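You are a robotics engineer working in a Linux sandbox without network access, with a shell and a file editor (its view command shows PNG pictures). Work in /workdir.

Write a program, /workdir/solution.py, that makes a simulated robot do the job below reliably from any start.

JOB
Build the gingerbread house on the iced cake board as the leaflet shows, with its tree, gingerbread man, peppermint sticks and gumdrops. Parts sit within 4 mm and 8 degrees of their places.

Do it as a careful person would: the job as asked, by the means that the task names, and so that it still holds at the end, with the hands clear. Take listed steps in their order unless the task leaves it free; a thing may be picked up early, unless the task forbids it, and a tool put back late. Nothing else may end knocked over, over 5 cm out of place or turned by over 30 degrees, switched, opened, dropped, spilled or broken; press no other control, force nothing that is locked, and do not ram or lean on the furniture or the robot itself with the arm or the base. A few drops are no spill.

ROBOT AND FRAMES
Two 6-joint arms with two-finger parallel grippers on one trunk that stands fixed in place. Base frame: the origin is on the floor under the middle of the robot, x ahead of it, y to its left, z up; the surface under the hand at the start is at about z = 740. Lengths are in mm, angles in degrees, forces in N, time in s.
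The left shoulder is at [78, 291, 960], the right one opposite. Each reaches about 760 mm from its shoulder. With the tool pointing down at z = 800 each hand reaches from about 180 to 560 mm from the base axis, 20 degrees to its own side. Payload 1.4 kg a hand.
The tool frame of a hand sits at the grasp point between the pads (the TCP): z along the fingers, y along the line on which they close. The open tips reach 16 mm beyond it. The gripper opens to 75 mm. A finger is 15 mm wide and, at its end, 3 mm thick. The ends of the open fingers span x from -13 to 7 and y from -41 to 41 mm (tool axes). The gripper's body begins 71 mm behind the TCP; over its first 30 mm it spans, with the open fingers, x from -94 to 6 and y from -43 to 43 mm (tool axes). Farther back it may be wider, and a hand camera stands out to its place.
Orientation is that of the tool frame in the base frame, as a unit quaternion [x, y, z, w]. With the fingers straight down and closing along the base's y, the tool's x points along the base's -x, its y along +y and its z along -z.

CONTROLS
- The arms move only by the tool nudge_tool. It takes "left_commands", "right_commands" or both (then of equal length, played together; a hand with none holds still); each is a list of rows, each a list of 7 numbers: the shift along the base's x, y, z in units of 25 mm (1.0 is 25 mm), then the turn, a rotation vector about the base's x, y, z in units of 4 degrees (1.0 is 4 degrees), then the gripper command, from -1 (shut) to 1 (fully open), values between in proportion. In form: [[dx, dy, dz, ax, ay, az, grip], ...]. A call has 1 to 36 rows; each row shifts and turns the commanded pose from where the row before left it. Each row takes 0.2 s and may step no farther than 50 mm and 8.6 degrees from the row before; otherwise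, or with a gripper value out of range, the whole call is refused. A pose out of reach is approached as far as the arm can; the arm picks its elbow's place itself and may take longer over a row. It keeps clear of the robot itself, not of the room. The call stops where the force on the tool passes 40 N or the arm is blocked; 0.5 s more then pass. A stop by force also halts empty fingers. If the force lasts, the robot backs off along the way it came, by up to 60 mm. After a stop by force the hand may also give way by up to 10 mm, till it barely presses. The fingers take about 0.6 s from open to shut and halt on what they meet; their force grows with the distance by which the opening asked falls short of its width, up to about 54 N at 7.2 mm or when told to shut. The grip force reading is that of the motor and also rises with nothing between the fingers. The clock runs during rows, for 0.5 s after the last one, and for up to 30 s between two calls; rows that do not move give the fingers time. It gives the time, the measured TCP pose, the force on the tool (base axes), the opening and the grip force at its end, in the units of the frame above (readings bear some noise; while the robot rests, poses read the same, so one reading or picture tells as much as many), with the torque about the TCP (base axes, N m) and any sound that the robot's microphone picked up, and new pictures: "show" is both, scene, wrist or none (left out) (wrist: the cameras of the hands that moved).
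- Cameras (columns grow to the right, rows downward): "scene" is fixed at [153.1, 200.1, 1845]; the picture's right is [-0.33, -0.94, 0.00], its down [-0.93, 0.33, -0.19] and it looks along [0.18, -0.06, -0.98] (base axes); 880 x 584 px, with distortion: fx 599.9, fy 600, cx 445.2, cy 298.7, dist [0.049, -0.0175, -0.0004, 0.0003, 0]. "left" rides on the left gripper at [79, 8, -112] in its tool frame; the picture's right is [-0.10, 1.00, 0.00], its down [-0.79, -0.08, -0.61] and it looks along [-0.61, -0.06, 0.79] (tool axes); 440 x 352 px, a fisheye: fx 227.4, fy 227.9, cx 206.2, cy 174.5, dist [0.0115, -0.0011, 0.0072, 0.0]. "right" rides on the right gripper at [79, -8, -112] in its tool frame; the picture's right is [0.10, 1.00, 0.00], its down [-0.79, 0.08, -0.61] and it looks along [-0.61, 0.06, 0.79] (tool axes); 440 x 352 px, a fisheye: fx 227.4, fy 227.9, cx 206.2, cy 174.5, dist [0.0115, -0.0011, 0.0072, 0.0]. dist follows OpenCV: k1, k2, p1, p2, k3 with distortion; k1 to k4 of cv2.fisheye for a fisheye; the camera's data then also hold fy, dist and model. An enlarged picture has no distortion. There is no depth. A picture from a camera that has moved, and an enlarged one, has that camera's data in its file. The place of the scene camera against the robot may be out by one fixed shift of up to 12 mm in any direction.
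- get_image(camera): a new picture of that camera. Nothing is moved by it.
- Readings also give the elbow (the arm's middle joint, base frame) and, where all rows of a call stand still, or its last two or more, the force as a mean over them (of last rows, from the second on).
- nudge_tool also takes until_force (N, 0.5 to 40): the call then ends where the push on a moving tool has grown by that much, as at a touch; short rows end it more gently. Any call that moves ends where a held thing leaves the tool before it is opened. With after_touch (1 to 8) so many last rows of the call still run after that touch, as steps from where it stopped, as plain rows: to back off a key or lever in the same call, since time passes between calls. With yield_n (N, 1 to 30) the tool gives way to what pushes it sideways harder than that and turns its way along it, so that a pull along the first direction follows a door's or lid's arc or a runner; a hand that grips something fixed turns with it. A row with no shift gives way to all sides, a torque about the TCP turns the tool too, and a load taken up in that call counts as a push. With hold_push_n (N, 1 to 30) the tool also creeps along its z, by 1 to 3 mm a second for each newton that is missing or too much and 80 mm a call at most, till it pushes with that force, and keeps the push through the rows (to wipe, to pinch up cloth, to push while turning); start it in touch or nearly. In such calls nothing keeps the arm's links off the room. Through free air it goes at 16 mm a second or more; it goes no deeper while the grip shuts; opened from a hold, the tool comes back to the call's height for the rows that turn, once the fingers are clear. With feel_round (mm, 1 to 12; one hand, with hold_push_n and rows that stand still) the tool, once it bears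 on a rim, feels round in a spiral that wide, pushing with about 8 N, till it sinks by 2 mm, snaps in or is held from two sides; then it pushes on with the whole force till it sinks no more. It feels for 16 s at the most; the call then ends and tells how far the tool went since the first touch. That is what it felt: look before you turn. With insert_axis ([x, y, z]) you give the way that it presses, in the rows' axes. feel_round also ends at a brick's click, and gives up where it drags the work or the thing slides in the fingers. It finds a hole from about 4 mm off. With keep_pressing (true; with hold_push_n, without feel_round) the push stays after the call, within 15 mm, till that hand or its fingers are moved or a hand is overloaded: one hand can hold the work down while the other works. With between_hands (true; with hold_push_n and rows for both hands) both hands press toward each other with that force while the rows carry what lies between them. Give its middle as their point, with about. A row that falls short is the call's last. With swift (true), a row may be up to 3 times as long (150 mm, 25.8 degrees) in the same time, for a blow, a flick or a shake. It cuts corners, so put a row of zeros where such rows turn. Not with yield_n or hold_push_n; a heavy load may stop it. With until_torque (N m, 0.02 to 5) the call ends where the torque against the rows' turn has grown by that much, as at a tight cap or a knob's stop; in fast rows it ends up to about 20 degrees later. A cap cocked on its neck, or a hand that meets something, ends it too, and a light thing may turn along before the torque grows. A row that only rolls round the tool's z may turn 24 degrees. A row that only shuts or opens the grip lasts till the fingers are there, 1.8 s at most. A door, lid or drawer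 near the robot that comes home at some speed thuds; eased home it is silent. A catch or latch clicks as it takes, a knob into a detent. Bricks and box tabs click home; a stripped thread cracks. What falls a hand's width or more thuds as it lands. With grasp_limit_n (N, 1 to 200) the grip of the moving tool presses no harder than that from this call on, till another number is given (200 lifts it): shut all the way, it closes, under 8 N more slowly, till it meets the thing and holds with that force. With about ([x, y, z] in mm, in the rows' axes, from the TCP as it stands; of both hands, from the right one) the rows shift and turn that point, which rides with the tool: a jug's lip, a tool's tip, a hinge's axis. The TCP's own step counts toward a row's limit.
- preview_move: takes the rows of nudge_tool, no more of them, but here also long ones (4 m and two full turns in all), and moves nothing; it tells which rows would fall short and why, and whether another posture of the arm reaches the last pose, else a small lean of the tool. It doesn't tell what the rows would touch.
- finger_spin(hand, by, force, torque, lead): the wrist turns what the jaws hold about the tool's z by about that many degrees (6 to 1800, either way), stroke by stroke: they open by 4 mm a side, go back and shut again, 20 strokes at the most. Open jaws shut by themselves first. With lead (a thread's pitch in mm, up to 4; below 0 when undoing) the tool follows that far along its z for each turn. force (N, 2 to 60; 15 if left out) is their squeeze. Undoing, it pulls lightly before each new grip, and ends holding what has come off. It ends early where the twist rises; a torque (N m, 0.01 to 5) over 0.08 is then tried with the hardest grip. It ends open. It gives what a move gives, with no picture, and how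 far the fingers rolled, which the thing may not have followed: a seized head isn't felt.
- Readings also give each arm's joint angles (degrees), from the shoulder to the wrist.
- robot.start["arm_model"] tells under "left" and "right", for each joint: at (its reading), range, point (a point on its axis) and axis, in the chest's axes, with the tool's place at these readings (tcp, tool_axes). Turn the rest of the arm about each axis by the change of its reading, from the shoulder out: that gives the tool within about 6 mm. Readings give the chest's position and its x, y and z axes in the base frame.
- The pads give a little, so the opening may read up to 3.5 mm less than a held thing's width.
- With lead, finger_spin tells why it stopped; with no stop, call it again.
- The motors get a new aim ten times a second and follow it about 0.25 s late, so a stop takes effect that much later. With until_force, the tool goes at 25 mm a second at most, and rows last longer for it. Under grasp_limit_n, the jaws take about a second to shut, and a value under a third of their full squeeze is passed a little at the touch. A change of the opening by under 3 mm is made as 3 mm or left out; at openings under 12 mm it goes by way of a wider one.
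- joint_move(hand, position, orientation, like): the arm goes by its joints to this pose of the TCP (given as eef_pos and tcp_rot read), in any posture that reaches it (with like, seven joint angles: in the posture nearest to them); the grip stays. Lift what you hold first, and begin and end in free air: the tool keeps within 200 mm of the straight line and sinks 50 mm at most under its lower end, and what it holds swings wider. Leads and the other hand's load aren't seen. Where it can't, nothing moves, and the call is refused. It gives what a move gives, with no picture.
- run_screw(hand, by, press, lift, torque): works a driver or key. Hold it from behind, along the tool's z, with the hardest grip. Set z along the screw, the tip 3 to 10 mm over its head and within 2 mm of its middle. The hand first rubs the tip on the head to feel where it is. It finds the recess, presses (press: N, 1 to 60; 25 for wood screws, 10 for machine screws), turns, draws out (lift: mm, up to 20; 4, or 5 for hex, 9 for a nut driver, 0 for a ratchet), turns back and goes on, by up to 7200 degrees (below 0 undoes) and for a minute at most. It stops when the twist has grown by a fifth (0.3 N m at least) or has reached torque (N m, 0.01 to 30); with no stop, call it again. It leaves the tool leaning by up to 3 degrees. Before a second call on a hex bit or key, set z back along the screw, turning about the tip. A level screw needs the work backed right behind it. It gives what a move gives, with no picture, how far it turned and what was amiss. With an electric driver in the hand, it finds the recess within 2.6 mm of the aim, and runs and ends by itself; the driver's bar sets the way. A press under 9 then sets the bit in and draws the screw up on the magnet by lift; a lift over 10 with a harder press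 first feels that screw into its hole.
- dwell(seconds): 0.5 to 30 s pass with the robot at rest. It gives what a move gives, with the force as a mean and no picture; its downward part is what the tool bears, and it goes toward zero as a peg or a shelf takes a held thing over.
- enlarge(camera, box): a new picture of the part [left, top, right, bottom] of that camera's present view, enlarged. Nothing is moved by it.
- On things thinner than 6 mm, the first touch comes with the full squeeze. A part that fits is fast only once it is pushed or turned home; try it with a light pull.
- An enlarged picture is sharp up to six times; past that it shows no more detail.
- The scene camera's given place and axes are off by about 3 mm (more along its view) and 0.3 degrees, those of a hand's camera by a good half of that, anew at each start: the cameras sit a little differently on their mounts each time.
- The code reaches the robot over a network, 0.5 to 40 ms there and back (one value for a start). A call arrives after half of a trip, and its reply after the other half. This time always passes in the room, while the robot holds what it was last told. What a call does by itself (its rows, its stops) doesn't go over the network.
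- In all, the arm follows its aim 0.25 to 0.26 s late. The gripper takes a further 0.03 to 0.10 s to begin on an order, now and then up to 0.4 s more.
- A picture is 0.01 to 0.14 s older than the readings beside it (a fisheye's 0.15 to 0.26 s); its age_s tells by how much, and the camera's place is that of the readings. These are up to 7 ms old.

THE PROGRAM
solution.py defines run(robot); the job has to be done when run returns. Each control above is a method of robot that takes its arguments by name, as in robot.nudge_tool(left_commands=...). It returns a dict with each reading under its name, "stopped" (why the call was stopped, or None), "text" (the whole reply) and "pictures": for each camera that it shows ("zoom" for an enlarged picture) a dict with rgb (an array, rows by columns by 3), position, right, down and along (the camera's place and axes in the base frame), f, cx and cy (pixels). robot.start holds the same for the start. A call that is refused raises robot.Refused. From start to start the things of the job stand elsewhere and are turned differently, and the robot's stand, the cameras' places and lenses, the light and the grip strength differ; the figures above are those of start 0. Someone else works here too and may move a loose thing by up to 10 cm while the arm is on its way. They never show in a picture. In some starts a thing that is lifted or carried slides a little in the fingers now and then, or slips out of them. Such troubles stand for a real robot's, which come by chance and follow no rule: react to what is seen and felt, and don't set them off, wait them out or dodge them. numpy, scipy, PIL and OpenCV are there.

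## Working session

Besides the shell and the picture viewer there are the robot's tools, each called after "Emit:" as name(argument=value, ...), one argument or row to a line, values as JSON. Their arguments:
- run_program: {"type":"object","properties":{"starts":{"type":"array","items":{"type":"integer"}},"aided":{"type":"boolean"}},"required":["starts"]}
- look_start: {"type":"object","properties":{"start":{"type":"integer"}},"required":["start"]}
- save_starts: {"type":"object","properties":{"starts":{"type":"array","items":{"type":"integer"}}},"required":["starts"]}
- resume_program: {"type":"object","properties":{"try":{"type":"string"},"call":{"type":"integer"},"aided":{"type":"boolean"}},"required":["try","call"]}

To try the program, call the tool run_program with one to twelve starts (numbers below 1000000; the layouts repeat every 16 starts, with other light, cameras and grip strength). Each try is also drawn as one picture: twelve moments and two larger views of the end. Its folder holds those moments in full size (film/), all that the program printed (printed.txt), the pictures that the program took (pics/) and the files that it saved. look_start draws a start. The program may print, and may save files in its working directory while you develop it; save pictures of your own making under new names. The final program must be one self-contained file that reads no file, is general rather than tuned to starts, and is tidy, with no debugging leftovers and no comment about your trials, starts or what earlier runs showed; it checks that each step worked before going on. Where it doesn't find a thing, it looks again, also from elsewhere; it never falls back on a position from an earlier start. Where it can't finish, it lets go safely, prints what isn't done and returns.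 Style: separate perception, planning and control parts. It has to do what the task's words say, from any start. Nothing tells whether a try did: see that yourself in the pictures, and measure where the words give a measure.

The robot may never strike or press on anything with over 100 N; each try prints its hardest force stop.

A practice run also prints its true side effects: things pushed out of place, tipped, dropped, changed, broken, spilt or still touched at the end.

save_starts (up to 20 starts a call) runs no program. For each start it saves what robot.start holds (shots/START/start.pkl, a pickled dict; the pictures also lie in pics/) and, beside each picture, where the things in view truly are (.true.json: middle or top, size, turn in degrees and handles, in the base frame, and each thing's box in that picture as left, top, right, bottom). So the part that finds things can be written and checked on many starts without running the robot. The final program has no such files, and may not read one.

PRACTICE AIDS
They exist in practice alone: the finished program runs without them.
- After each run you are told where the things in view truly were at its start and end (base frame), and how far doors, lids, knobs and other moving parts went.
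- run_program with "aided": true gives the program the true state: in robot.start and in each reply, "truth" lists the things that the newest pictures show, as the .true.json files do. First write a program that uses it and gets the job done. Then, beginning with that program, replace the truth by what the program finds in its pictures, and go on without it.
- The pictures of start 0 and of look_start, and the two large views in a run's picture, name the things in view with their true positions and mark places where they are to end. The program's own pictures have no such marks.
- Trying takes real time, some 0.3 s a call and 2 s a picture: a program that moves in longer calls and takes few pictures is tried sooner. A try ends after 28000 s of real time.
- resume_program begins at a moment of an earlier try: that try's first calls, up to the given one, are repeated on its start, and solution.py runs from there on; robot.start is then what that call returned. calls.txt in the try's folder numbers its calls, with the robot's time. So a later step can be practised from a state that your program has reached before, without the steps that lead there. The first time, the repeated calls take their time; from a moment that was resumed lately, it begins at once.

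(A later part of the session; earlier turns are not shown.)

```bash
cd /workdir/dev; cat src/m_job.py; cat src/k_moves.py
```

```text
from l_handle import *

# ======================================================================================
# The job: step by step, with other tries where a step fails
# ======================================================================================


def back_off(scene, arm):
    """Lifts a hand straight up, as far as it readily goes."""
    postures = np.array(arm.line(shift(z=60) @ arm.tool.world))
    reached = np.cumprod(within_limits(arm, postures, 0.2)) > 0
    if reached.any():
        arm.follow((postures[reached], CAREFUL_PACE))


def free_hand(scene, transfer):
    """After a failed try: a held part is put back or down, and the hand is opened and lifted. Tells whether it lost one."""
    arm = transfer.arm
    for way in ways_back(scene, transfer) if holds(arm, transfer) else ():
        with suppress(Trouble):
            set_down(scene, way)
            return False
        if not holds(arm, transfer):
            break
    slipped = bool(arm.held)
    if slipped:
        let_go(scene, arm, scene.ground)
    arm.relax()
    arm.grip(max(transfer.grasp.width + transfer.margin, arm.gap))
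    back_off(scene, arm)
    return slipped


def find_fallen(scene, part, seats=()):
    """A part that slips out just over a seat drops into it; of the others, those that land upright can be found again."""
    for seat in seats:
        site = seat.step.site or scene.board
        if site is not scene.ground and gap_between(part.world, site.world @ seat.place)[0] < seat.step.entry + 5:
            part.parent, part.local = site, seat.place
            return
    part.parent, part.local = None, shift(*part.position[:2], TABLE_Z - 200 * (part.name not in STANDING))
    if part.name not in STANDING:
        raise Trouble(f"the {part.name} has fallen")
    search(scene, part)


def attempt(scene, transfer, action):
    """Tells whether the action worked; if not, it leaves things ready for another try."""
    try:
        action()
        return True
    except Trouble as trouble:
        log("TROUBLE", type(trouble).__name__, trouble)
        if free_hand(scene, transfer):
            find_fallen(scene, transfer.part, (transfer.back, transfer))
        elif isinstance(trouble, Fallen):
            find_fallen(scene, transfer.part)
        elif isinstance(trouble, Lost):
            search(scene, trouble.thing)
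        else:
            scene.failed.add((transfer.part, transfer.arm, transfer.grasp))
        return False


def bring_board_near(scene, groups):
    for _ in range(3):
        if scene.places: return  # DEV
        transfer = plan_board_shift(scene, groups)
        if not transfer or attempt(scene, transfer, lambda: draw_board(scene, transfer)):
            return


def build(scene, steps):
    """Does one of the steps, and gives it."""
    for least in (0.5, 0.5, 0.5, 0.45, 0.4, 0.35, 0.3):
        plan = plan_group(scene, steps)
        if not plan:
            raise Trouble(f"the {steps[0].name} is out of reach")
        transfer = plan[0]
        log("PLAN", transfer.part.name, transfer.arm.hand, round(transfer.cost, 1), transfer.lean, transfer.margin, transfer.grasp.local[:3, 2:].T, "RELAY" * (transfer.last is not transfer))
        if attempt(scene, transfer, lambda: (pick(scene, transfer, least), set_down(scene, transfer))) and transfer.step in steps:
            return transfer.step
    raise Trouble(f"the {steps[0].name} does not stay in its place")


def build_all(scene, groups):
    """Takes the steps that are done out of their groups; a step is left out if one that it builds on is."""
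    missing = set()
    for steps in groups:
        try:
            while steps and missing.isdisjoint(steps[0].bases):
                steps.remove(build(scene, steps))
        except Trouble as trouble:
            log("GIVEN UP", trouble)
            print("Giving up a step:", trouble)
        missing.update(step.name for step in steps)


def run(robot):
    scene, groups = Scene([Arm(robot, hand) for hand in ("left", "right")]), leaflet()
    try:
        survey(scene)
        groups = leaflet()  # DEV
        bring_board_near(scene, groups)
        build_all(scene, groups)
    except Trouble as trouble:
        log("STOPPED", trouble)
        print("Stopping:", trouble)
    for arm in scene.arms:
        with suppress(Trouble):
            travel(scene, arm, PARKED)
    undone = [step.name for steps in groups for step in steps]
    log("DONE", undone, true_all(scene))
    print("Not done: " + ", ".join(undone) if undone else "The house is built.")
from j_plan import *

# ======================================================================================
# Control: travelling, looking and surveying the table
# ======================================================================================

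SURVEY = np.radians([(-22, -21, 108, 83, 90, 0), (-14, -4, 80, 83, 90, 0), (-5, -25, 100, 83, 90, 0),
                     (16, -4, 80, 83, 90, 0), (22, -21, 108, 83, 90, 0), (45, -25, 100, 83, 90, 0)])
SURVEY_BOXES = (45, 0, 225, 180), (195, 0, 375, 180)
PARKED = TUCKED + np.radians([-25, 0, 0, 0, 0, 0])
ROUTE_MARGINS = 22, 12, 6, 0
SEARCH_HEIGHT, SEARCH_REACH = 880.0, 130.0
FINGERS_BOX = (96, 0, 316, 180)
HAND_SPREAD = np.repeat((2.5, 0.6), 3)
LOOSE = ("wide rack", "narrow rack", "roof", "roof", "chimney", "stick holder", "red gumdrop", "green gumdrop",
         "yellow gumdrop")


def go_by_route(scene, arm, posture, heading, margins):
    """Brings an arm to rest at a posture, with the first of the margins that leaves a way; tells whether it got there."""
    space, gap = Space(scene, arm), max(arm.gap, arm.opening)
    if space.apart(posture[None], gap)[0] < 12:
        return False
    routes = (space.route(arm.posture, arm.run_up(posture, heading), gap, load_of(arm), margin) for margin in margins)
    stops = next((stops for stops in routes if stops is not None), None)
    if stops is None:
        return False
    arm.set_bias(arm.offsets)
    try:
        arm.settle(posture, heading, stops)
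    except FellShort:
        return False
    return True


def travel(scene, arm, posture, heading=-Z):
    """Brings an arm to rest at a posture, round everything; the other arm makes way if it has to."""
    other = scene.other(arm)
    if go_by_route(scene, arm, posture, heading, ROUTE_MARGINS[:2]):
        return
    if not other.held and np.abs(other.posture - PARKED).max() > 0.2:
        go_by_route(scene, other, PARKED, -Z, ROUTE_MARGINS)
    if not go_by_route(scene, arm, posture, heading, ROUTE_MARGINS):
        raise Trouble(f"there is no way for the {arm.hand} arm")


def travel_to_any(scene, arm, postures):
    """Goes to the first of the postures to which there is an easy way; tells whether there was one."""
    return any(np.abs(posture - arm.posture).max() < 1e-6 or go_by_route(scene, arm, posture, -Z, ROUTE_MARGINS[:1])
               for posture in postures)


def sweep(scene, arm):
    """Enlarged pictures of an arm's side of the table, and whole ones of its middle, each with the posture read."""
    tiles, wide = [], []
    for posture in SURVEY:
        travel(scene, arm, posture)
        tiles += [(arm.read, arm.picture(box)) for box in SURVEY_BOXES]
        if posture[0] > np.radians(10):
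            wide.append((arm.read, arm.picture()))
    return tiles, wide


def snapshots_of(scene, arm, shots):
    """The pictures of a sweep, placed by the joint offsets as they are known now."""
    now, snapshots = arm.tool.local, []
    for read, view in shots:
        arm.tool.local = arm.linkage.tool(read + arm.offsets)
        snapshots.append(Snapshot(view, scene.tints.get(arm, 0), [scene.mount, arm.tool, *arm.fingers]))
    arm.tool.local = now
    return snapshots


def sight_board(scene, arm, view):
    """Corrects the tool's pose by a picture of the board, without trusting it much; tells whether that worked."""
    board, tool = scene.board, arm.tool.local
    fit = Fit([view], [board], arm.parts, {arm.tool: (15, 15, 15, 4, 4, 4)}, (24, 18, 12, 9, 7, 5, 3))
    if fit.support([board])[1] < 0.72:
        known, arm.tool.local = board.local, tool
        scene.seek(board, [scene.snapshot(arm, view)], known[:2, 3] + [(-80, -80), (80, 80)], (15, 4))
        arm.tool.local = known @ inverse(board.local) @ scene.seen_from @ inverse(arm.camera.local)
        board.local = known
        fit = Fit([view], [board], arm.parts, {arm.tool: (15, 15, 15, 4, 4, 4)}, (9, 5, 3))
    log("board", arm.hand, fit.support([board]), gap_between(tool, arm.tool.local))
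    return fit.support([board])[1] > 0.72 and fit.support([board])[0] > 100


def calibrate(scene):
    """Each hand looks at the board from many postures; the same pictures tell where its camera sits."""
    calibration, placed = Calibration(scene.arms, scene.board), []
    for arm in scene.arms:
        travel(scene, scene.other(arm), PARKED)
        postures, _ = viewpoints(arm, scene.board.position, (240, 300, 360, 410), range(45, 90, 10), range(-40, 41, 20))
        views = []
        for posture in spread_out(postures[Space(scene, arm).clearance(postures, arm.gap) > 35], 8):
            if travel_to_any(scene, arm, [posture]):
                view = arm.picture(FINGERS_BOX)
                if sight_board(scene, arm, view):
                    views.append(view)
                    placed.append(view.fixed(scene.board))
                    calibration.add(arm)
                    calibration.solve()
        if len(views) < 4:
            raise Trouble(f"the {arm.hand} camera does not see the board")
        before = arm.camera.local  # DEV
        Fit(views, arm.fingers, arm.parts, {arm.camera: (1.5, 1.5, 1.5, 0.05, 0.05, 0.05)}, (10, 5, 3))
        log("hand-eye", pose_twist(inverse(before) @ arm.camera.local)[:3], "miss", calibration.solve(), np.degrees(arm.offsets))
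    calibration.solve()
    scene.place_mount(placed)


def search(scene, thing):
    """Looks for a thing on the table: round where it was thought to be, from several sides, and then everywhere."""
    last, known = thing.local, [b for b in scene.things if thing not in b.chain()]
    spots = [np.array(spot) for spot in product((230, 420, 600), range(-440, 561, 200))]
    spots = [last[:2, 3]] * 3 + sorted(filter(scene.on_table, spots), key=lambda spot: np.linalg.norm(spot - last[:2, 3]))
    snapshots = []
    for spot in spots:
        area = np.clip(spot + [(-SEARCH_REACH,), (SEARCH_REACH,)], *WORK_AREA)
        cells = np.array([(x, y, TABLE_Z + 10) for x in np.linspace(*area[:, 0], 9) for y in np.linspace(*area[:, 1], 9)])
        unseen = 0.3 ** sum((s.sample(cells[None])[1][0] for s in snapshots), np.zeros(len(cells)))
        thing.local = shift(z=-200) @ last
        for arm in sorted(scene.arms, key=lambda a: (bool(a.held), np.linalg.norm(a.linkage.base[:2] - spot))):
            if travel_to_any(scene, arm, watching_postures(scene, arm, cells, np.outer(unseen, Z), SEARCH_HEIGHT)):
                snapshots.append(scene.snapshot(arm, arm.close_up(cells), known))
                if scene.seek(thing, snapshots, area, (4, 1)) > LEAST_SHARE:
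                    return
                break
    thing.local = shift(z=-200) @ last
    raise Trouble(f"the {thing.name} is not to be found")


def survey(scene):
    """Finds the board, calibrates the arms on it, and finds all other things."""
    tiles, sightings = {}, []
    for arm in scene.arms:
        travel(scene, scene.other(arm), PARKED)
        tiles[arm], wide = sweep(scene, arm)
        scene.tints[arm] = table_tint(snapshots_of(scene, arm, tiles[arm]))
        for snapshot in snapshots_of(scene, arm, wide):
            share = scene.seek(scene.board, [snapshot], np.array([(230, -200), (680, 260)]), (15, 4), 3)
            sightings.append((share, scene.board.local))
    scene.board.local = max(sightings, key=lambda sighting: sighting[0])[1]
    calibrate(scene)
    snapshots = [s for arm in scene.arms for s in snapshots_of(scene, arm, tiles[arm])]
    scene.table = table_outline(snapshots)
    found, doubtful = scene.board, []
    for name in LOOSE:
        for snapshot in snapshots:
            snapshot.cover(scene.family(found))
        found = scene.add(name)
        if scene.seek(found, snapshots) < LEAST_SHARE:
            found.local = shift(z=-200) @ found.local
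            doubtful.append(found)
    for thing in doubtful:
        search(scene, thing)
    scene.unseen = []
    scene.note_far_edge()
```

```bash
cd /workdir/dev; cat src/g_arm.py src/h_scene.py
```

```text
from f_kinematics import *

# ======================================================================================
# Control: one arm with its hand and camera
# ======================================================================================

ROW_MM, ROW_DEGREES, MOST_ROWS = 25.0, 4.0, 36
TRAVEL_PACE, CAREFUL_PACE, FINE_PACE = 34.0, 12.0, 4.0
# Friction and play leave a joint short of its aim by the same amount only if it always comes from the same side.
USUAL_SIDES = np.array([1, 1, 1, -1, 1, 1])
LEAST_BEND = np.radians(9)
RUN_UP = np.radians([0.9, 0.6, 1.2, 1.2, 1.8, 5.0])
FRICTION, SLACK = np.radians([0.1, 0.4, 0.2, 0.55, 0.25, 0.2]), np.radians(0.15)
MOST_SAG = np.radians([1.5, 2.5, 4.0, 3.5, 2.5, 3.0])
CREEP_STEP, CREEP_GAIN, ARRIVED, CLOSE_ENOUGH = 3.0, 0.5, 0.6, 0.25
# A joint that has to turn faster than this (per mm of the way) cannot be kept from turning back.
BRISK = np.radians(0.06)
# How far the tool may fall behind its aim before it counts as held up; the arm presses with about 0.8 N for each mm.
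STALL, SOFT_STALL = 4.5, 2.5
# In a yielding move the arm keeps its elbow steady, and so follows a line more closely.
STEADILY = {"yield_n": 30}


class Trouble(Exception):
    """A step did not go as planned."""


class Stopped(Trouble):
    """The robot stopped a move: the hand has met something, or has lost what it held."""


class FellShort(Trouble):
    """The robot ended a move at a pose that it cannot or will not reach."""


def pose_in(reading, hand):
    return pose(Rotation.from_quat(reading[hand + "_tcp_rot"]).as_matrix(), reading[hand + "_eef_pos"])


def camera_pose(picture):
    axes = np.array([picture["right"], picture["down"], picture["along"]]).T
    return pose(Rotation.from_matrix(axes).as_matrix(), picture["position"])


class Arm:
    """One arm. Its true posture is the one read + bias; the one read is the one aimed at + sag - friction."""

    def __init__(self, robot, hand):
        self.robot, self.hand, self.linkage = robot, hand, Linkage(robot.start, hand)
        picture = robot.start["pictures"][hand]
        self.aim = pose_in(robot.start, hand)
        self.tool = Body(hand + " hand", self.aim, PALM)
        self.camera = Body(hand + " camera", inverse(self.aim) @ camera_pose(picture), parent=self.tool)
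        self.fingers = [Body("finger", np.eye(4), FINGERS[side], self.tool) for side in (1, -1)]
        self.links = [Body("link", np.eye(4), block((-36, -36, -30), (36, 36, length + 20), UNSURE))
                      for length in self.linkage.lengths[:2]]
        self.parts = [self.tool, *self.fingers, *self.links]
        self.lens = View(picture, self.camera)
        self.offsets, self.bias, self.sag, self.sides = np.zeros((4, 6))
        self.opening, self.held = WIDEST, None
        self._note(robot.start)
        self.wanted = self.read

    def _note(self, reading):
        joints = np.radians(np.array(reading[self.hand + "_joint angles"])[Linkage.JOINTS])
        self.read = self.linkage.nearest(pose_in(reading, self.hand), joints)
        self.gap, self.squeeze = reading[self.hand + "_finger_gap"], reading[self.hand + "_finger_force"]
        for side, finger in zip((1, -1), self.fingers):
            finger.local = shift(y=side * self.gap / 2)
        self.set_bias(self.bias)

    def set_bias(self, bias):
        self.bias = bias
        joints, self.tool.local = self.linkage.frames(self.posture)
        for link, first, last in zip(self.links, joints, joints[1:]):
            along = unit(last - first)
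            across = unit(np.cross(Z, along))
            link.local = pose(np.c_[across, np.cross(along, across), along], first)

    def adopt_tool_pose(self):
        """Takes the tool's pose, as pictures have corrected it, for the true one."""
        self.set_bias(self.linkage.nearest(self.tool.local, self.posture) - self.read)

    @property
    def posture(self):
        return self.read + self.bias

    @property
    def aimed(self):
        return self.linkage.nearest(self.aim, self.read)

    @property
    def limits(self):
        limits = self.linkage.limits + self.offsets[:, None]
        limits[2, 0] = self.linkage.crook + LEAST_BEND + max(self.offsets[2], 0)
        return limits

    def _timed(self, postures, pace):
        """Tool poses, one for each row, along the postures: about pace mm apart, closer at both ends."""
        fine = np.vstack([np.linspace(a, b, 16, endpoint=False) for a, b in zip(postures, postures[1:])] + [postures[-1:]])
        T = self.linkage.tool(fine)
        turns = Rotation.from_matrix(T[1:, :3, :3] @ T[:-1, :3, :3].transpose(0, 2, 1)).magnitude()
        steps = np.maximum(np.linalg.norm(np.diff(T[:, :3, 3], axis=0), axis=1), 270 * turns)
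        way = np.r_[0, np.cumsum(steps + 1e-9)]
        count = int(np.ceil(way[-1] / pace + min(way[-1] / pace, 2.0)))
        speed = np.minimum(np.minimum(np.arange(count) + 1, count - np.arange(count)), 3)
        marks = np.cumsum(speed) / speed.sum() * way[-1]
        return list(self.linkage.tool(np.stack([np.interp(marks, way, joint) for joint in fine.T], axis=1)))

    def _send(self, poses, **options):
        for first in range(0, len(poses), MOST_ROWS):
            line = [self.aim, *poses[first:first + MOST_ROWS]]
            rows = [[*((b[:3, 3] - a[:3, 3]) / ROW_MM).tolist(),
                     *(np.degrees(rot_log(b @ inverse(a))) / ROW_DEGREES).tolist(), 2 * self.opening / WIDEST - 1]
                    for a, b in zip(line, line[1:])]
            try:
                reply = self.robot.nudge_tool(**{self.hand + "_commands": rows}, **options)
            except self.robot.Refused as refusal:
                log("REFUSED", refusal)
                self.wanted = self.read
                raise FellShort(str(refusal)) from refusal
            self._note(reply)
            self.aim = line[-1]
            if reply["stopped"] or "out of reach" in reply["text"]:
                log("INTERRUPTED", self.hand, reply["stopped"], [l for l in reply["text"].split("\n") if "reach" in l])
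                self.aim, self.wanted = self.linkage.tool(self.read), self.read
                raise Stopped(reply["stopped"]) if reply["stopped"] else FellShort(f"the {self.hand} arm does not reach")

    def _aims(self, postures):
        """The aims for true postures: each joint is led by its friction, in the way that it turns next."""
        aims = []
        for posture in np.array(postures) - self.bias:
            self.sides = np.clip(self.sides + (posture - self.wanted) / SLACK, -1, 1)
            aims += [q - self.sag + FRICTION * self.sides for q in (self.wanted, posture)]
            self.wanted = posture
        low, high = self.linkage.limits.T + np.radians([[0.4], [-0.4]])
        low[2] = self.linkage.crook + 0.75 * LEAST_BEND
        return np.clip(aims, low, high)

    def follow(self, *legs, **options):
        """Each leg is (true postures, pace); the arm pauses at the end of each."""
        poses, last = [], self.aimed
        for postures, pace in legs:
            aims = np.vstack([last, self._aims(postures)])
            poses += self._timed(aims, pace)
            poses, last = poses + poses[-1:], aims[-1]
        self._send(poses, **options)

    def line(self, last):
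        """True postures along the straight line to a tool pose."""
        postures = [self.wanted + self.bias]
        first = self.linkage.tool(postures[0])
        for share in np.linspace(0, 1, int(gap_between(first, last)[0] / 10) + 2)[1:]:
            postures.append(self.linkage.nearest(blend(first, last, share), postures[-1]))
        return postures[1:]

    def _onward(self, track, point, step, sides, gain):
        """Turns of the joints, none against its side, that move a point of the tool by a step and towards its track."""
        T, slopes = self.linkage.slopes(self.posture)
        miss = pose_twist(inverse(T @ shift(*point)) @ track @ shift(*point))
        miss[:3] *= max(1 - CLOSE_ENOUGH / (np.linalg.norm(miss[:3]) + 1e-9), 0)
        slopes[:3] += np.cross(slopes[3:].T, point).T
        weights = np.repeat((1, 45), 3)[:, None]
        forward = np.r_[step @ T[:3, :3], 0, 0, 0]
        plain = np.linalg.lstsq(weights * slopes, forward, rcond=None)[0]
        wish = weights[:, 0] * (forward + gain * miss * np.repeat((1, 0.5), 3))
        return sides * nnls(np.vstack([weights * slopes, 10 * np.eye(6)]) * sides, np.r_[wish, 10 * plain])[0]

    def creep(self, first, last, point=(0, 0, 0), stall=STALL):
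        """Goes along the line between two true tool poses in short steps, keeping a point of the tool on its track.

        No joint turns back on the way, so that friction and play stay taken up. Tells whether the point arrived; it has
        not if it fell behind by stall.
        """
        start, way = apply(first, point), apply(last, point) - apply(first, point)
        heading, length = unit(way), np.linalg.norm(way)

        def progress(read):
            return (apply(self.linkage.tool(read + self.bias), point) - start) @ heading

        if progress(self.wanted) < progress(self.read):
            self.wanted = self.read
        rates = self.posture - self.linkage.nearest(shift(*-heading) @ self.tool.world, self.posture)
        sides = np.where(np.where(np.abs(rates) > BRISK, rates, self.sides) < 0, -1, 1)
        while (done := progress(self.read)) < length - ARRIVED:
            behind, step = progress(self.wanted) - done, np.clip(length - done, 1.5, CREEP_STEP)
            if behind > stall:
                return False
            turns = self._onward(blend(first, last, done / length), point, step * heading, sides, CREEP_GAIN * (behind < 2))
            aims = np.array([self.aimed, self._aims([self.wanted + self.bias + turns])[-1]])
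            self._send(self._timed(aims, 1.5 * CAREFUL_PACE), **STEADILY)
            miss = apply(self.tool.world, point) - start - progress(self.read) * heading  # DEV
            log("      creep", progress(self.read), progress(self.wanted) - progress(self.read), miss, np.degrees(turns))
            if progress(self.read) - done > 0.7 * step:
                self._take_stock()
        return True

    def _take_stock(self):
        """Notes how far the joints hang off their aims, now that nothing holds the tool up."""
        self.sag, self.wanted = self.read - self.aimed + FRICTION * self.sides, self.read

    def run_up(self, posture, heading=-Z):
        """The posture from which to come to rest at this one, ready to move on along the heading."""
        T = self.linkage.tool(posture)
        rates = (self.linkage.nearest(shift(*(32 * heading)) @ T, posture) - posture) / 4
        sides = np.where(np.abs(rates) > np.radians(0.05), np.sign(rates), USUAL_SIDES)
        return posture - rates - RUN_UP * sides

    def settle(self, posture, heading=-Z, route=(), **options):
        """Comes to rest at a true posture in free air, by way of the route and a run-up."""
        legs = [([*route, self.run_up(posture, heading)], TRAVEL_PACE), ([posture], 2 * FINE_PACE)]
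        self.follow(*legs, **options)
        self._take_stock()
        if np.any(np.abs(self.sag) > MOST_SAG):
            log("RESYNC", self.hand, np.degrees(self.sag))
            self.aim, self.sag = self.linkage.tool(self.read + FRICTION * self.sides), np.zeros(6)

    def close_in(self, T, heading):
        """Comes to rest at a true tool pose nearby."""
        self.settle(self.linkage.nearest(T, self.posture), heading, **STEADILY)

    def relax(self):
        """Takes the aim back to where the tool is held up, so that it no longer presses."""
        self.wanted, self.sides = self.read, np.zeros(6)
        self._send(self._timed(np.array([self.aimed, self.read - self.sag]), CAREFUL_PACE), **STEADILY)

    def grip(self, opening, rows=3, **options):
        self.opening = float(opening)
        self._send([self.aim] * rows, **options)

    def picture(self, box=None):
        if box is None:
            return View(self.robot.get_image(camera=self.hand)["pictures"][self.hand], self.camera)
        return View(self.robot.enlarge(camera=self.hand, box=[int(v) for v in box])["pictures"]["zoom"], self.camera)

    def close_up(self, points, margin=14, least=84):
        """An enlarged picture of the part of the view that holds these points of the world."""
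        pixels = self.lens.pixels(apply(inverse(self.camera.world), points))
        pixels = pixels[np.isfinite(pixels[:, 0])]
        if not len(pixels):
            return self.picture()
        low, high = (np.clip(p, (50, 0), (370, 205)) for p in (pixels.min(axis=0) - margin, pixels.max(axis=0) + margin))
        half = np.clip((high - low) / 2, least / 2, 115)
        middle = np.clip((low + high) / 2, half, self.lens.size - half)
        return self.picture([*(middle - half), *(middle + half)])
from g_arm import *

# ======================================================================================
# Perception: the arms' joint offsets, and where the things of the job stand
# ======================================================================================

BOARD_TOP = TABLE_Z + BOARD_THICKNESS
MOUNT_LOW, MOUNT_HIGH = np.array([-80, -440, 794]), np.array([163, 440, 861])
PACKED = {"wide rack": zip(("wall", "wall", "doorway gable", "window gable"), (shift(0, y, RACK_FLOOR) for y in RACK_SLOTS)),
          "narrow rack": zip(("door", "man", "lower tree half", "upper tree half"), (shift(0, y, RACK_FLOOR) for y in RACK_SLOTS)),
          "stick holder": [("stick", shift(x, 0, 4)) for x in (-20, 20)]}
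PACKED = {name: list(parts) for name, parts in PACKED.items()}
# What stands on the table, with the turn (degrees) after which it looks the same, and the step to seek it by.
STANDING = {"board": (360, 4), "wide rack": (360, 6), "narrow rack": (360, 6), "roof": (180, 6), "chimney": (180, 15),
            "stick holder": (180, 10), "red gumdrop": (1, 1), "green gumdrop": (1, 1), "yellow gumdrop": (1, 1)}
STANDING_DOUBTS = {"wide rack": (0, 180), "narrow rack": (0, 180), "chimney": (0, 90)}
SURE_SHARE, LEAST_SHARE = 0.75, 0.5


def standing(mm, degrees):
    return mm, mm, 0.01, 0.002, 0.002, degrees


class Calibration:
    """Fits each arm's joint offsets, and the board's place, to where the hand cameras saw the board."""

    MIDDLE, NOISE = shift(-20, 0, 110), np.r_[0.7, 0.7, 0.7, np.radians([0.25, 0.25, 0.25])]

    def __init__(self, arms, board):
        self.arms, self.board, self.sightings = arms, board, []

    def add(self, arm):
        self.sightings.append((self.arms.index(arm), arm.read, inverse(self.board.world) @ arm.camera.world))

    def _misses(self, v):
        board = shift(v[12], v[13], BOARD_TOP) @ turn(Z, v[14])
        found = [v[:12] / 4]
        for i, read, seen in self.sightings:
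            arm = self.arms[i]
            reckoned = arm.linkage.tool(read + np.radians(v[6 * i:6 * i + 6])) @ self.MIDDLE
            found.append(pose_twist(inverse(reckoned) @ board @ seen @ inverse(arm.camera.local) @ self.MIDDLE) / self.NOISE)
        return np.concatenate(found)

    def solve(self):
        """Gives the typical miss, in units of the expected noise."""
        first = np.r_[np.degrees([a.offsets for a in self.arms]).ravel(), self.board.local[:2, 3], yaw_of(self.board.local)]
        result = least_squares(self._misses, first, loss="soft_l1", ftol=1e-4)
        self.board.local = shift(*result.x[12:14], BOARD_TOP) @ turn(Z, result.x[14])
        for arm, offsets in zip(self.arms, np.radians(result.x[:12]).reshape(2, 6)):
            arm.offsets = offsets
            arm.set_bias(offsets)
        return float(np.sqrt(np.mean(result.fun[12:] ** 2)))


class Scene:
    """The things of the job, as Bodies named for their shapes; what stands on a thing has it as its parent."""

    def __init__(self, arms):
        self.arms, self.things, self.tints, self.places, self.failed = arms, [], {}, {}, set()
        self.board, self.ground = self.add("board"), Body("table", np.eye(4))
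        self.mount = Body("mount", np.eye(4), block(MOUNT_LOW, MOUNT_HIGH, HAND))
        self.unseen = [Body("unseen", np.eye(4), block((170, -600, TABLE_Z), (700, 620, 860), UNSURE))]
        self.table, self.seen_from = [(0, 0, -1)], None
        self.far_edge = np.array([[0.0], [560.0], [20.0]])

    def add(self, name):
        thing = Body(name, np.eye(4), SHAPES[name])
        self.things += [thing, *(Body(part, T, SHAPES[part], thing) for part, T in PACKED.get(name, ()))]
        return thing

    def family(self, thing):
        return [b for b in self.things if thing in b.chain()]

    def named(self, name):
        return [b for b in self.things if b.name == name]

    def other(self, arm):
        return self.arms[1 - self.arms.index(arm)]

    def snapshot(self, arm, view, known=()):
        return Snapshot(view, self.tints.get(arm, 0), [*known, self.mount, *(b for a in self.arms for b in a.parts)])

    def near(self, point, reach=300):
        """The bodies that may hide something at a point, or show behind it."""
        close = [b for b in self.things if np.linalg.norm(b.world[:2, 3] - point[:2]) < reach]
        return [*close, self.mount, *(b for arm in self.arms for b in arm.parts)]

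    def on_table(self, point):
        return np.all([a * point[0] + b * point[1] + c < 0 for a, b, c in self.table], axis=0)

    def seek(self, thing, snapshots, area=WORK_AREA, spread=(2, 0.5), count=10):
        """Puts a thing where the snapshots show it best; gives the share of its outline that shows there."""
        family, (period, step) = self.family(thing), STANDING[thing.name]
        mesh = joined([b.mesh.moved(inverse(thing.world) @ b.world) for b in family])
        field = ColourField(snapshots, area, mesh)
        height, trials, last_yaw = BOARD_TOP if thing is self.board else TABLE_Z, [], yaw_of(thing.local)

        def allowed(x, y):
            """The leaflet's pictures, beyond the board and the racks, are not to be taken for small things."""
            corner = self.board.world[:2, 3] - (0, 100)
            return self.on_table((x, y)) & ((x < corner[0]) | (y < corner[1]) | thing.name.endswith(("board", "rack")))

        for score, T in field.candidates(height, np.arange(0, period, step), count, allowed):
            for yaw in STANDING_DOUBTS.get(thing.name, (0,)):
                thing.local = T @ turn(Z, yaw)
                share, seen_from = self._verify(family, apply(thing.world, field.marks[0][1]), snapshots, spread)
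                trials.append((share * score ** 0.25, share, thing.local, seen_from))
            if max(trial[1] for trial in trials) > SURE_SHARE:
                break
        log("seek", thing.name, [(round(t[1], 2), *np.round(t[2][:2, 3]).astype(int).tolist(), round(yaw_of(t[2]))) for t in trials])
        _, share, thing.local, self.seen_from = max(trials, key=lambda trial: trial[0])
        thing.local = thing.local @ turn(Z, period * round((last_yaw - yaw_of(thing.local)) / period))
        return share

    def _verify(self, family, points, snapshots, spread):
        """Fits a thing to the snapshots that show it largest; gives its support and the pose of their first camera."""
        def worth(s):
            size = s.view.f[0] / np.linalg.norm((s.view.camera.world - family[0].world)[:3, 3])
            return s.sample(points[None])[1].mean() ** 2 * np.sqrt(size)

        views = [s.view.fixed() for s in sorted(snapshots, key=worth, reverse=True)[:3] if worth(s) > 0.1]
        if not views:
            return 0.0, snapshots[0].view.camera.world
        free = {family[0]: standing(10, 10), **{v.camera: np.repeat(spread, 3) for v in views}}
        others = [b for b in self.near(family[0].position) if b in self.things or b is self.mount]
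        fit = Fit(views, family, others, free, (16, 12, 9, 7, 5, 3))
        return float(np.mean([fit.support([b])[1] for b in family])), views[0].camera.world

    def place_mount(self, views):
        """The plate that carries the arms overhangs the table; where its edge shows, its place is measured."""
        self.mount.mesh = block((MOUNT_HIGH[0] - 300, -380, MOUNT_LOW[2]), (MOUNT_HIGH[0], 380, MOUNT_HIGH[2]), HAND)
        fit = Fit(views, [self.mount], [], {self.mount: (5, 0.01, 0.01, 0.002, 0.002, 0.3)}, (20, 14, 9, 6))
        self.mount.mesh = block(MOUNT_LOW, MOUNT_HIGH, HAND)
        log("mount", fit.support([self.mount]), self.mount.local[0, 3], yaw_of(self.mount.local))

    def loose(self, name):
        return [b for b in self.named(name) if b not in self.places]

    @contextmanager
    def supposing(self, thing, parent, local):
        before = thing.parent, thing.local
        thing.parent, thing.local = parent, local
        try:
            yield
        finally:
            thing.parent, thing.local = before

    def backdrop(self, y, z):
        """How far ahead the room is free: the leaflet leans away behind the things, and other gear stands upright."""
        y_marks, edge, lean = self.far_edge
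        return np.interp(y, y_marks, edge) + np.clip(0.5 * (z - TABLE_Z), 0, np.interp(y, y_marks, lean))

    def note_far_edge(self):
        points = np.vstack([apply(b.world, surface(b.mesh, 4.0)[0]) for b in self.things])
        y = np.arange(-700, 701, 20.0)
        beside = np.maximum(np.abs(points[:, 1] - y[:, None]) - 100, 0)
        edge = np.maximum(np.max(points[:, 0] - 0.5 * beside, axis=1) + 30, 495)
        self.far_edge = y, edge, np.clip(y - self.board.world[1, 3] + 40, 30, 110)
```

```bash
cd /workdir/dev; cat src/j_plan.py src/b_kit.py
```

```text
from i_space import *

# ======================================================================================
# Planning: which hand takes a part, and how
# ======================================================================================

DOWN = turn(Y, 180)
PAD_DEPTH = 7.0
# Where the middle of the pads may lie on a part: (x, z) in its frame, and the same mirrored.
GRIP_SPOTS = {"wall": [(0, 42), (20, 42), (0, 51)], "window gable": [(0, 84), (24, 70)], "doorway gable": [(0, 82), (24, 68)],
              "door": [], "man": [(0, 34), (0, 44)], "lower tree half": [(0, 31), (12, 43), (11, 63)],
              "upper tree half": [(14, 43), (18, 41), (13, 64)], "roof": [(0, 16)], "chimney": [(0, 39)], "stick": [(0, 48)],
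              **dict.fromkeys(GUMDROPS, [(0, 13.5)])}
# Grips from edge to edge: their height and span. The thin door breaks if it is taken by its faces.
EDGE_GRIPS = {"door": (32, 29.8), "lower tree half": (61.5, 35.2), "upper tree half": (61.5, 35.2)}
LIFT_OUT = 32.0
# By how much the fingers are opened beyond a part's width.
PICK_MARGINS, PLACE_MARGIN = (20.0, 10.0), 9.5
LEAST_CLEARANCE = 1.0
# A transfer that costs more than this is at the edge of the arm's range; one that cannot be made counts as so much.
STRAINED, IMPOSSIBLE, RELAY = 5.6, 40.0, 1.0
# The ways in which the board may be drawn into better reach: x, y and turn.
BOARD_SHIFTS = [(*(42 * turn(Z, way)[:2, 0]), yaw) for way in (180, 155, 205, 120, 240) for yaw in (0, 12, -12, 24, -24)]


class Grasp:
    """The tool's pose in a part's frame, with the width between the fingers and how awkward it is."""

    def __init__(self, x, z, yaw, tilt, width, cost=0.0):
        self.local = shift(x, 0, z) @ turn(Z, yaw) @ turn(Y, tilt) @ DOWN @ shift(z=-PAD_DEPTH)
        self.width, self.cost = width, cost + (tilt / 35) ** 2 + (x / 30) ** 2


@lru_cache(maxsize=None)
def grasps(name):
    tilts = range(-60, 61, 5)
    if name == "board":
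        return [Grasp(HOUSE[0] + WALL_SPACING / 2, 11.5, yaw, tilt, 21) for yaw, tilt in product((90, 270), tilts)]
    spots = sorted({(side * x, z) for x, z in GRIP_SPOTS[name] for side in (1, -1)})
    if name in COOKIES:
        widths = {0: COOKIE, 180: COOKIE}
    elif name == "chimney":
        widths = {0: 30, 90: 36, 180: 30, 270: 36}
    else:
        widths = dict.fromkeys(range(0, 360, 15), 10 if name == "stick" else 19.5)
    # A roof that is pinched along the ridge has its slots too close together.
    costs = {yaw: 2 * np.cos(np.radians(yaw)) ** 2 * (name == "roof") for yaw in widths}
    found = [Grasp(x, z, yaw, tilt, widths[yaw], costs[yaw]) for (x, z), yaw, tilt in product(spots, widths, tilts)]
    if name in EDGE_GRIPS:
        found += [Grasp(0, EDGE_GRIPS[name][0], yaw, tilt, EDGE_GRIPS[name][1], 2.5) for yaw, tilt in product((90, 270), tilts)]
    points = surface(SHAPES[name], 4.0)[0]
    return [g for g in found if apply(inverse(g.local), points)[:, 2].min() > -54]


def strain(arm, poses):
    """How hard tool poses are on an arm: small well inside its range, infinite outside."""
    postures = arm.linkage.posture(poses)
    low, high = arm.limits.T
    room = np.minimum(postures - low, high - postures) - LIMIT_MARGIN
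    with np.errstate(invalid="ignore", over="ignore"):
        return np.where(np.all(room > 0, axis=-1), 2 * np.exp(-room / np.radians([8, 8, 12, 2, 8, 8])).sum(axis=-1), np.inf)


def raised(T, heights, direction):
    """One or many poses, moved by each of the heights; the heights run along a new first axis."""
    return np.array([shift(*(h * direction)) @ T for h in heights])


class Transfer:
    """A way to move one part: the arm, the grasp, the part's lean as it is taken, and its place on the step's site."""

    def __init__(self, part, step, arm, grasp, lean, place, cost=0.0):
        self.part, self.step, self.arm, self.grasp, self.lean, self.place, self.cost = part, step, arm, grasp, lean, place, cost
        self.margin, self.last, self.back = PICK_MARGINS[0], self, None

    def pick_pose(self, height=0.0):
        return self.part.world @ shift(z=height) @ turn(X, self.lean) @ self.grasp.local


def reachable_transfers(arms, part, step, site):
    """All transfers that the arms can reach with the step's site at that pose, the easiest first."""
    options = grasps(part.name)
    G, own = np.array([g.local for g in options]), np.array([g.cost for g in options])
    leans = (0, -3, 3, -6, 6, -9, 9, -11, 11) if part.name in COOKIES else (0,)
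    found = []
    for arm in arms:
        picks = np.array([strain(arm, raised(part.world @ turn(X, lean) @ G, (0, LIFT_OUT), part.upright)).max(axis=0)
                          + (lean / 6) ** 2 for lean in leans])
        for place in step.places:
            T = site @ place
            costs = own + picks.min(axis=0) + strain(arm, raised(T @ G, (0, step.entry + 14), T[:3, 2])).max(axis=0)
            found += [Transfer(part, step, arm, options[i], leans[picks[:, i].argmin()], place, costs[i]) for i in np.nonzero(costs < 99)[0]]
    return sorted(found, key=lambda transfer: transfer.cost)


def plan_transfer(scene, part, step):
    """The transfer that is easiest on the arm and leaves the hand most room; None if there is none."""
    spaces = {arm: Space(scene, arm, without=[part], other_postures=[]) for arm in scene.arms}

    def crowding(arm, poses, gap):
        room = spaces[arm].clearance(arm.linkage.posture(poses), gap).min()
        return 4 * np.exp(-(room - LEAST_CLEARANCE) / 3) if room > LEAST_CLEARANCE else np.inf

    picks, best, tried, site = {}, None, 0, (step.site or scene.board).world
    for transfer in reachable_transfers(scene.arms, part, step, site):
        if best and (transfer.cost > best.cost or tried > 150):
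            break
        arm, grasp, T = transfer.arm, transfer.grasp, site @ transfer.place
        if (part, arm, grasp) in scene.failed:
            continue
        if (arm, grasp) not in picks:
            way = raised(transfer.pick_pose(), (3, 18, LIFT_OUT), part.upright)
            picks[arm, grasp] = min((crowding(arm, way, grasp.width + margin) + 1.5 * i, margin) for i, margin in enumerate(PICK_MARGINS))
        cost, transfer.margin = picks[arm, grasp]
        if np.isfinite(cost):
            transfer.cost += cost + crowding(arm, raised(T @ grasp.local, (3, 15, 35), T[:3, 2]), grasp.width + PLACE_MARGIN)
            tried += 1
            if transfer.cost < (best.cost if best else np.inf):
                best = transfer
    return best


def parking(scene, part, site, place):
    """The step of putting a part down in a rack or holder, or on the table."""
    if site in (None, scene.ground):
        return Step(part.name, place, ((5, 0),), drop=7.0, site=scene.ground)
    return Step(part.name, place, ((9, 1) if part.name in COOKIES else (12, 0),), site=site)


def table_places(scene, part):
    """Steps that put a part down at clear spots of the table."""
    room = Space(scene, scene.arms[0], without=[part]).tree
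    spots = [(x, y, TABLE_Z) for y, x in product((-140, 140, -220, 220, -300, 300), (260, 340, 420))]
    clear = [spot for spot in spots if room.query(spot)[0] > 35 + np.abs(part.mesh.triangles[..., :2]).max() * 1.3]
    return [parking(scene, part, None, shift(*spot)) for spot in clear]


def free_places(scene, part):
    """Where a part can be put down, to be taken up again in another way."""
    if part.name in STANDING:
        return table_places(scene, part)[:4]
    racks = dict.fromkeys([part.parent, *scene.named("wide rack")] if part.name in COOKIES else [])
    slots = [(rack, slot) for rack in racks for _, slot in PACKED.get(rack.name, ())]
    return [parking(scene, part, rack, slot) for rack, slot in slots
            if all(b.parent is not rack or gap_between(b.local, slot)[0] > 20 for b in scene.things)]


def ways_back(scene, transfer):
    """Transfers for a held part that does not go into its place: back to where it was, or else on to the table."""
    part, arm, grasp = transfer.part, transfer.arm, transfer.grasp
    ways = [Transfer(part, stop, arm, grasp, 0, place, strain(arm, place @ grasp.local))
            for stop in table_places(scene, part) for place in stop.places]
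    return [transfer.back, *sorted((way for way in ways if way.cost < IMPOSSIBLE), key=lambda way: way.cost)[:3]]


def plan_part(scene, part, step):
    """The best transfer of a part to its place, or else to where it can be taken up again and then brought there."""
    best = plan_transfer(scene, part, step)
    for stop in free_places(scene, part) if not best or best.cost > STRAINED + RELAY else ():
        first = plan_transfer(scene, part, stop)
        if first:
            with scene.supposing(part, stop.site, first.place):
                first.last = plan_transfer(scene, part, step)
            first.cost = max(first.cost, first.last.cost, STRAINED - RELAY) + RELAY if first.last else np.inf
            best = first if first.cost < (best.cost if best else np.inf) else best
    return best


def plan_group(scene, steps, taken=()):
    """Transfers for as many of the steps as can be done, in the best order and with the best choice of parts."""
    plans = [[]]
    for step in steps:
        for part in scene.loose(step.name):
            first = None if part in taken else plan_part(scene, part, step)
            if first:
                with scene.supposing(part, scene.board, first.last.place):
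                    plans.append([first, *plan_group(scene, [s for s in steps if s is not step], (*taken, part))])
    return min(plans, key=lambda plan: (-len(plan), sum(transfer.cost for transfer in plan)))


def rehearse(scene, groups, most=np.inf):
    """How far the transfers of the whole job go beyond what is easy on the arms; it gives up beyond most."""
    excess = 0.0
    with ExitStack() as supposed:
        for steps in groups:
            plan = plan_group(scene, steps)
            excess += sum(max(transfer.cost - STRAINED + 1, 0) ** 2 for transfer in plan) + IMPOSSIBLE * (len(steps) - len(plan))
            if excess > most:
                break
            for transfer in plan:
                supposed.enter_context(scene.supposing(transfer.part, scene.board, transfer.last.place))
    return excess


def plan_board_shift(scene, groups):
    """A transfer that draws the board a little way to where the job is easier; None if it stands well enough."""
    board, best, least = scene.board, None, rehearse(scene, groups) - 2
    others = np.vstack([apply(b.world, surface(b.mesh, 4.0)[0]) for b in scene.things if b is not board])
    log("rehearsed", least + 2)
    for x, y, yaw in BOARD_SHIFTS:
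        place = inverse(board.world) @ shift(x, y) @ board.world @ turn(Z, yaw)
        passed = np.vstack([apply(inverse(board.world @ blend(np.eye(4), place, share)), others) for share in (0.3, 0.6, 1)])
        clear = np.all(np.any(np.abs(passed[:, :2]) > BOARD_HALF - 2, axis=1))
        transfer = plan_transfer(scene, board, Step("board", place)) if least > 0 and clear else None
        if transfer:
            with scene.supposing(board, None, board.world @ place):
                excess = rehearse(scene, groups, least)
            log("  shifted", x, y, yaw, transfer.cost, excess)
            if excess < least:
                best, least = transfer, excess - 0.5
    return best
from a_geometry import *

# ======================================================================================
# The kit: colours, shapes, and the places that the leaflet gives the parts
# ======================================================================================

TABLE, ICING, BLUE, BROWN, TEAL, RED, GREEN, YELLOW, ORANGE, WOOD, CANDY, SNOW, HAND, PIPING, UNSURE = range(15)
# Colours as ln(red / green) and ln(green / blue), less those of the table; only the hand and piping count by brightness.
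CHROMA = np.array([(0, 0, 0), (-0.03, -0.08, 0), (-0.24, -0.27, 0), (0.40, 0.29, 0), (-0.38, -0.22, 0),
                   (0.93, -0.06, 0), (-0.66, 0.5, 0), (0.13, 0.88, 0), (0.66, 0.76, 0), (0.12, 0.12, 0),
                   (0.25, -0.13, 0), (-0.03, -0.08, 0), (-0.07, -0.16, -1.1), (0.1, 0, 0.7), (0, 0, 0)])
TRACKED = ~np.isin(np.arange(len(CHROMA)), (TABLE, UNSURE))
DARK_LEVEL = 5.0
LEAST_STEP, LEAST_COARSE_STEP = 0.15, 0.07
EDGE_NOISE, FINEST_DETAIL, BLUR = 2.0, 0.3, 1.2
FISHEYE_RADIUS = 235

TABLE_Z = 740.0
BOARD_HALF, BOARD_THICKNESS = np.array([135.0, 105.0]), 10.0
COOKIE, STRIPE_PERIOD = 6.0, 12.0

# Places on the board, from the middle of its top; the house's front faces -y.
HOUSE = np.array([-28.65, 22.35])
WALL_SPACING, GABLE_SPACING = 86.7, 96.4
DOOR_PLACE, MAN_PLACE, TREE_PLACE = (-49.85, -49.15), (-101.15, -74.35), (90.15, 42.55)
SOCKETS = (-56.85, -89.45), (1.55, -89.45)
RINGS = {RED: (47.95, -74.35), GREEN: (81.15, -74.35), YELLOW: (114.35, -74.35)}
BEAD_HEIGHT = 8.5
GABLE_PEAK, GABLE_EAVES = np.array([0.0, 107.0]), np.array([57.0, 62.8])
TAB_HEIGHT, SLANT = 9.0, 5.0
ROOF_SLOTS = np.array([(0, -0.5, 0), (0, 0.5, 0)]) * GABLE_SPACING
SLANT_DROP = ROOF_SLOTS[1, 1] * np.sin(np.radians(SLANT))
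RACK_SLOTS, RACK_FLOOR = (-78, -26, 26, 78), 8.0


def bead(x, y, length, yaw):
    section = mirrored([(3.5, 0), (3.5, 3.5), (2.05, 6.75), (0, BEAD_HEIGHT)])
    return plate(section, length, BLUE).moved(shift(x, y) @ turn(Z, yaw + 90))


def board_pieces():
    """The icing on the board, piece by piece, and last the board itself."""
    pair, beads = (-7, 7), []
    for x in HOUSE[0] + np.array([-0.5, 0.5]) * WALL_SPACING:
        beads += [(x + s, HOUSE[1], 80, 90) for s in pair] + [(x, HOUSE[1] + s, 9.9, 0) for s in (-66.5, 66.5)]
    x, y = DOOR_PLACE
    beads += [(x + s, y, 25.8, 90) for s in pair] + [(x, y - 19.1, 9.9, 0)]
    x, y = MAN_PLACE
    beads += [(x, y + s, 28, 0) for s in pair] + [(x + s, y, 9.9, 90) for s in (-21.1, 21.1)]
    x, y = TREE_PLACE
    beads += [(x + a, y + s, 17, 0) for a in (-16.7, 16.7) for s in pair] + [(x + s, y, 9.9, 90) for s in (-31.2, 31.2)]
    socket = lathe([(12, 0), (10.1, 12.2), (7.4, 12.2), (5.5, 10), (5.5, 0)], BLUE)
    pieces = [bead(*b) for b in beads] + [socket.moved(shift(*place)) for place in SOCKETS]
    pieces += [lathe([(15.6, 0), (15, 3.5), (12.6, 3.5), (11.6, 0)], colour, 20).moved(shift(*place))
               for colour, place in RINGS.items()]
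    corners = [p for (sx, sy), a in zip(((1, 1), (-1, 1), (-1, -1), (1, -1)), (0, 90, 180, 270))
               for p in arc(121 * sx, 91 * sy, 14, a, a + 90, 4)]
    return pieces + [prism(corners, -BOARD_THICKNESS, 0, ICING)]


def gable_half():
    down = unit(GABLE_EAVES - GABLE_PEAK)
    up = np.array([-down[1], down[0]])
    tab = [GABLE_PEAK + s * down + h * up for s, h in ((50.1, 0), (50.1, 6), (48.3, 10), (36.8, 10), (35, 6), (35, 0))]
    slot = [(37.8, 0), (39, 4), (39, 33.5), (47.6, 33.5), (47.6, 4), (48.8, 0)]
    return slot + [(57, 0), *map(tuple, [GABLE_EAVES, *tab, GABLE_PEAK])]


def dome(colour):
    return lathe([(0, 0), (10, 0), (9.3, 9.9), (7.5, 15.1), (4.8, 17.4), (0, 19)], colour)


def piping(line):
    """A thin white line on a face that looks along z."""
    ends = np.stack([line[:-1], line[1:]], axis=1)
    return Mesh(np.zeros((0, 3, 3)), PIPING, (ends, np.tile(Z, (len(ends), 2, 1)), np.full(len(ends), PIPING)))


def roof():
    slots = [(x, 48.2 * end + y) for end in (1, -1) for x, y in ((0, 4.3), (9.2, 4.3), (9.2, -4.3), (0, -4.3))]
    scallops = [piping(np.c_[np.array(arc(0, 0, 1, -78, 78, 7)) * (6.4, 9.1) + (x, y), np.full(7, COOKIE + 0.7)])
                for x, y in product((13.5, 27.5), (-52.6, -34.4, 34.4, 52.6))]
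    half = joined([prism([(0, -66), (41, -66), (41, 66), (0, 66), *slots], 0, COOKIE, BROWN), *scallops,
                   block((-39, 61.5, COOKIE), (39, 66.1, COOKIE + 2.5), UNSURE)])
    return half + half.moved(turn(Z, 180)) + dome(ORANGE).moved(shift(z=COOKIE))


def stick():
    """Its stripes would pass for its ends, so only its long sides make its outline."""
    mesh = lathe([(0, 0), (4.7, 0), (4.7, 62), (0, 62)], CANDY, 12)
    long = np.ptp(mesh.ends[..., 2], axis=1) > 1
    return Mesh(mesh.triangles, CANDY, (mesh.ends[long], mesh.sides[long], mesh.edge_material[long]))


def rack(half_width):
    rails = [block((3.6 - half_width, y + s - 3.5, RACK_FLOOR), (half_width - 3.6, y + s + 3.5, 17), TEAL)
             for y in RACK_SLOTS for s in (-7.4, 7.4)]
    return joined([block((-half_width, -95.9, 0), (half_width, 95.9, RACK_FLOOR), TEAL), *rails])


def make_shapes():
    """Every shape stands on its own z = 0; flat cookies lie in their x and z."""
    tree = [(26.6, 0), (26.6, 10.5), (30.7, 10.5), (16.6, 36.7), (23.6, 36.7), (12.6, 60.7), (17.6, 60.7), (9.3, 82)]
    halves = {
        "wall": [(62, 0), (62, 62), (53.5, 62), (52.4, 59.5), (52.4, 30.5), (44, 30.5), (44, 59.5), (42.9, 62)],
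        "window gable": gable_half(),
        "doorway gable": arc(0, 35.8, 15.7, 75, 0, 6) + [(15.7, 0)] + gable_half(),
        "door": [(14.9, 0)] + arc(0, 35.1, 14.9, 0, 90, 5),
        "man": [(0, 16), (1.2, 0), (17.3, 0), (10, 24.4), (10, 27.8)] + arc(17.3, 33.2, 5.4, -90, 90, 5)
        + arc(0, 49.5, 10.1, -50, 90, 6),
        "lower tree half": tree + [(5.5, 82), (4.2, 79.1), (4.2, 40.7)],
        "upper tree half": [(4.2, 42.4), (4.2, 2.9), (5.5, 0)] + tree}
    shapes = {name: plate(mirrored(half), COOKIE, BROWN) for name, half in halves.items()}
    shapes["roof"], shapes["stick"] = roof(), stick()
    shapes["chimney"] = plate(mirrored([(0, 11.8), (15.7, 0), (15.7, 43)]), 26.4, BROWN) \
        + block((-18, -15, 43), (18, 15, 47), SNOW)
    shapes["stick holder"] = block((-40, -20, 0), (40, 20, 16), WOOD)
    shapes.update({"red gumdrop": dome(RED), "green gumdrop": dome(GREEN), "yellow gumdrop": dome(YELLOW),
                   "wide rack": rack(69.8), "narrow rack": rack(35.7), "board": joined(board_pieces())})
    return shapes


SHAPES = make_shapes()
COOKIES = ("wall", "window gable", "doorway gable", "door", "man", "lower tree half", "upper tree half")
GUMDROPS = ("red gumdrop", "green gumdrop", "yellow gumdrop")
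ROUND = ("stick", *GUMDROPS)


class Step:
    """One part to set, with its equivalent poses on the board, or on another site.

    The catches are the heights at which it can be caught on the way down, each with the axis (0 for its x, 1 for its y)
    along which it has little play there. The bases are the parts that it fits into. It may be let go once it is seen
    no higher over its seat than the drop.
    """

    def __init__(self, name, place, catches=((BEAD_HEIGHT, 1),), bases=(), drop=2.5, site=None):
        self.name, self.catches, self.entry, self.bases, self.drop, self.site = name, catches, catches[0][0], bases, drop, site
        self.places = [place @ turn(Z, yaw) for yaw in range(0, 360, 20 if name in ROUND else 360 if name == "board" else 180)]


def leaflet():
    """The steps in their order; those of one group may be done in any order."""
    house, slope = shift(*HOUSE), np.degrees(np.arctan2(*((GABLE_EAVES - GABLE_PEAK) * (1, -1))[::-1]))
    ridge, gables = house @ shift(z=GABLE_PEAK[1]), ("window gable", "doorway gable")
    return [[Step("wall", house @ shift(x=s * WALL_SPACING / 2) @ turn(Z, 90)) for s in (-1, 1)],
            [Step("door", shift(*DOOR_PLACE) @ turn(Z, 90))],
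            *([Step(name, house @ shift(y=s * GABLE_SPACING / 2), ((62, 1), (30.5, 0)), ("wall",))]
              for name, s in zip(gables, (1, -1))),
            [Step("roof", ridge @ turn(Z, yaw) @ turn(Y, slope) @ shift(x=42.55), ((TAB_HEIGHT + SLANT_DROP, 1),), gables)
             for yaw in (0, 180)],
            [Step("lower tree half", shift(*TREE_PLACE))],
            [Step("chimney", ridge @ shift(z=COOKIE / np.cos(np.radians(slope)) - 11.8), ((9, 0),), ("roof",))],
            [Step("man", shift(*MAN_PLACE))],
            [Step("upper tree half", shift(*TREE_PLACE) @ turn(Z, 90), ((82, 1), (40.7, 0)), ("lower tree half",))],
            *([Step(name + " gumdrop", shift(*RINGS[colour]), ((3.5, 0),), drop=5.5)]
              for name, colour in (("yellow", YELLOW), ("green", GREEN), ("red", RED))),
            [Step("stick", shift(*place), ((12.2, 0),), drop=4.0) for place in SOCKETS]]
```

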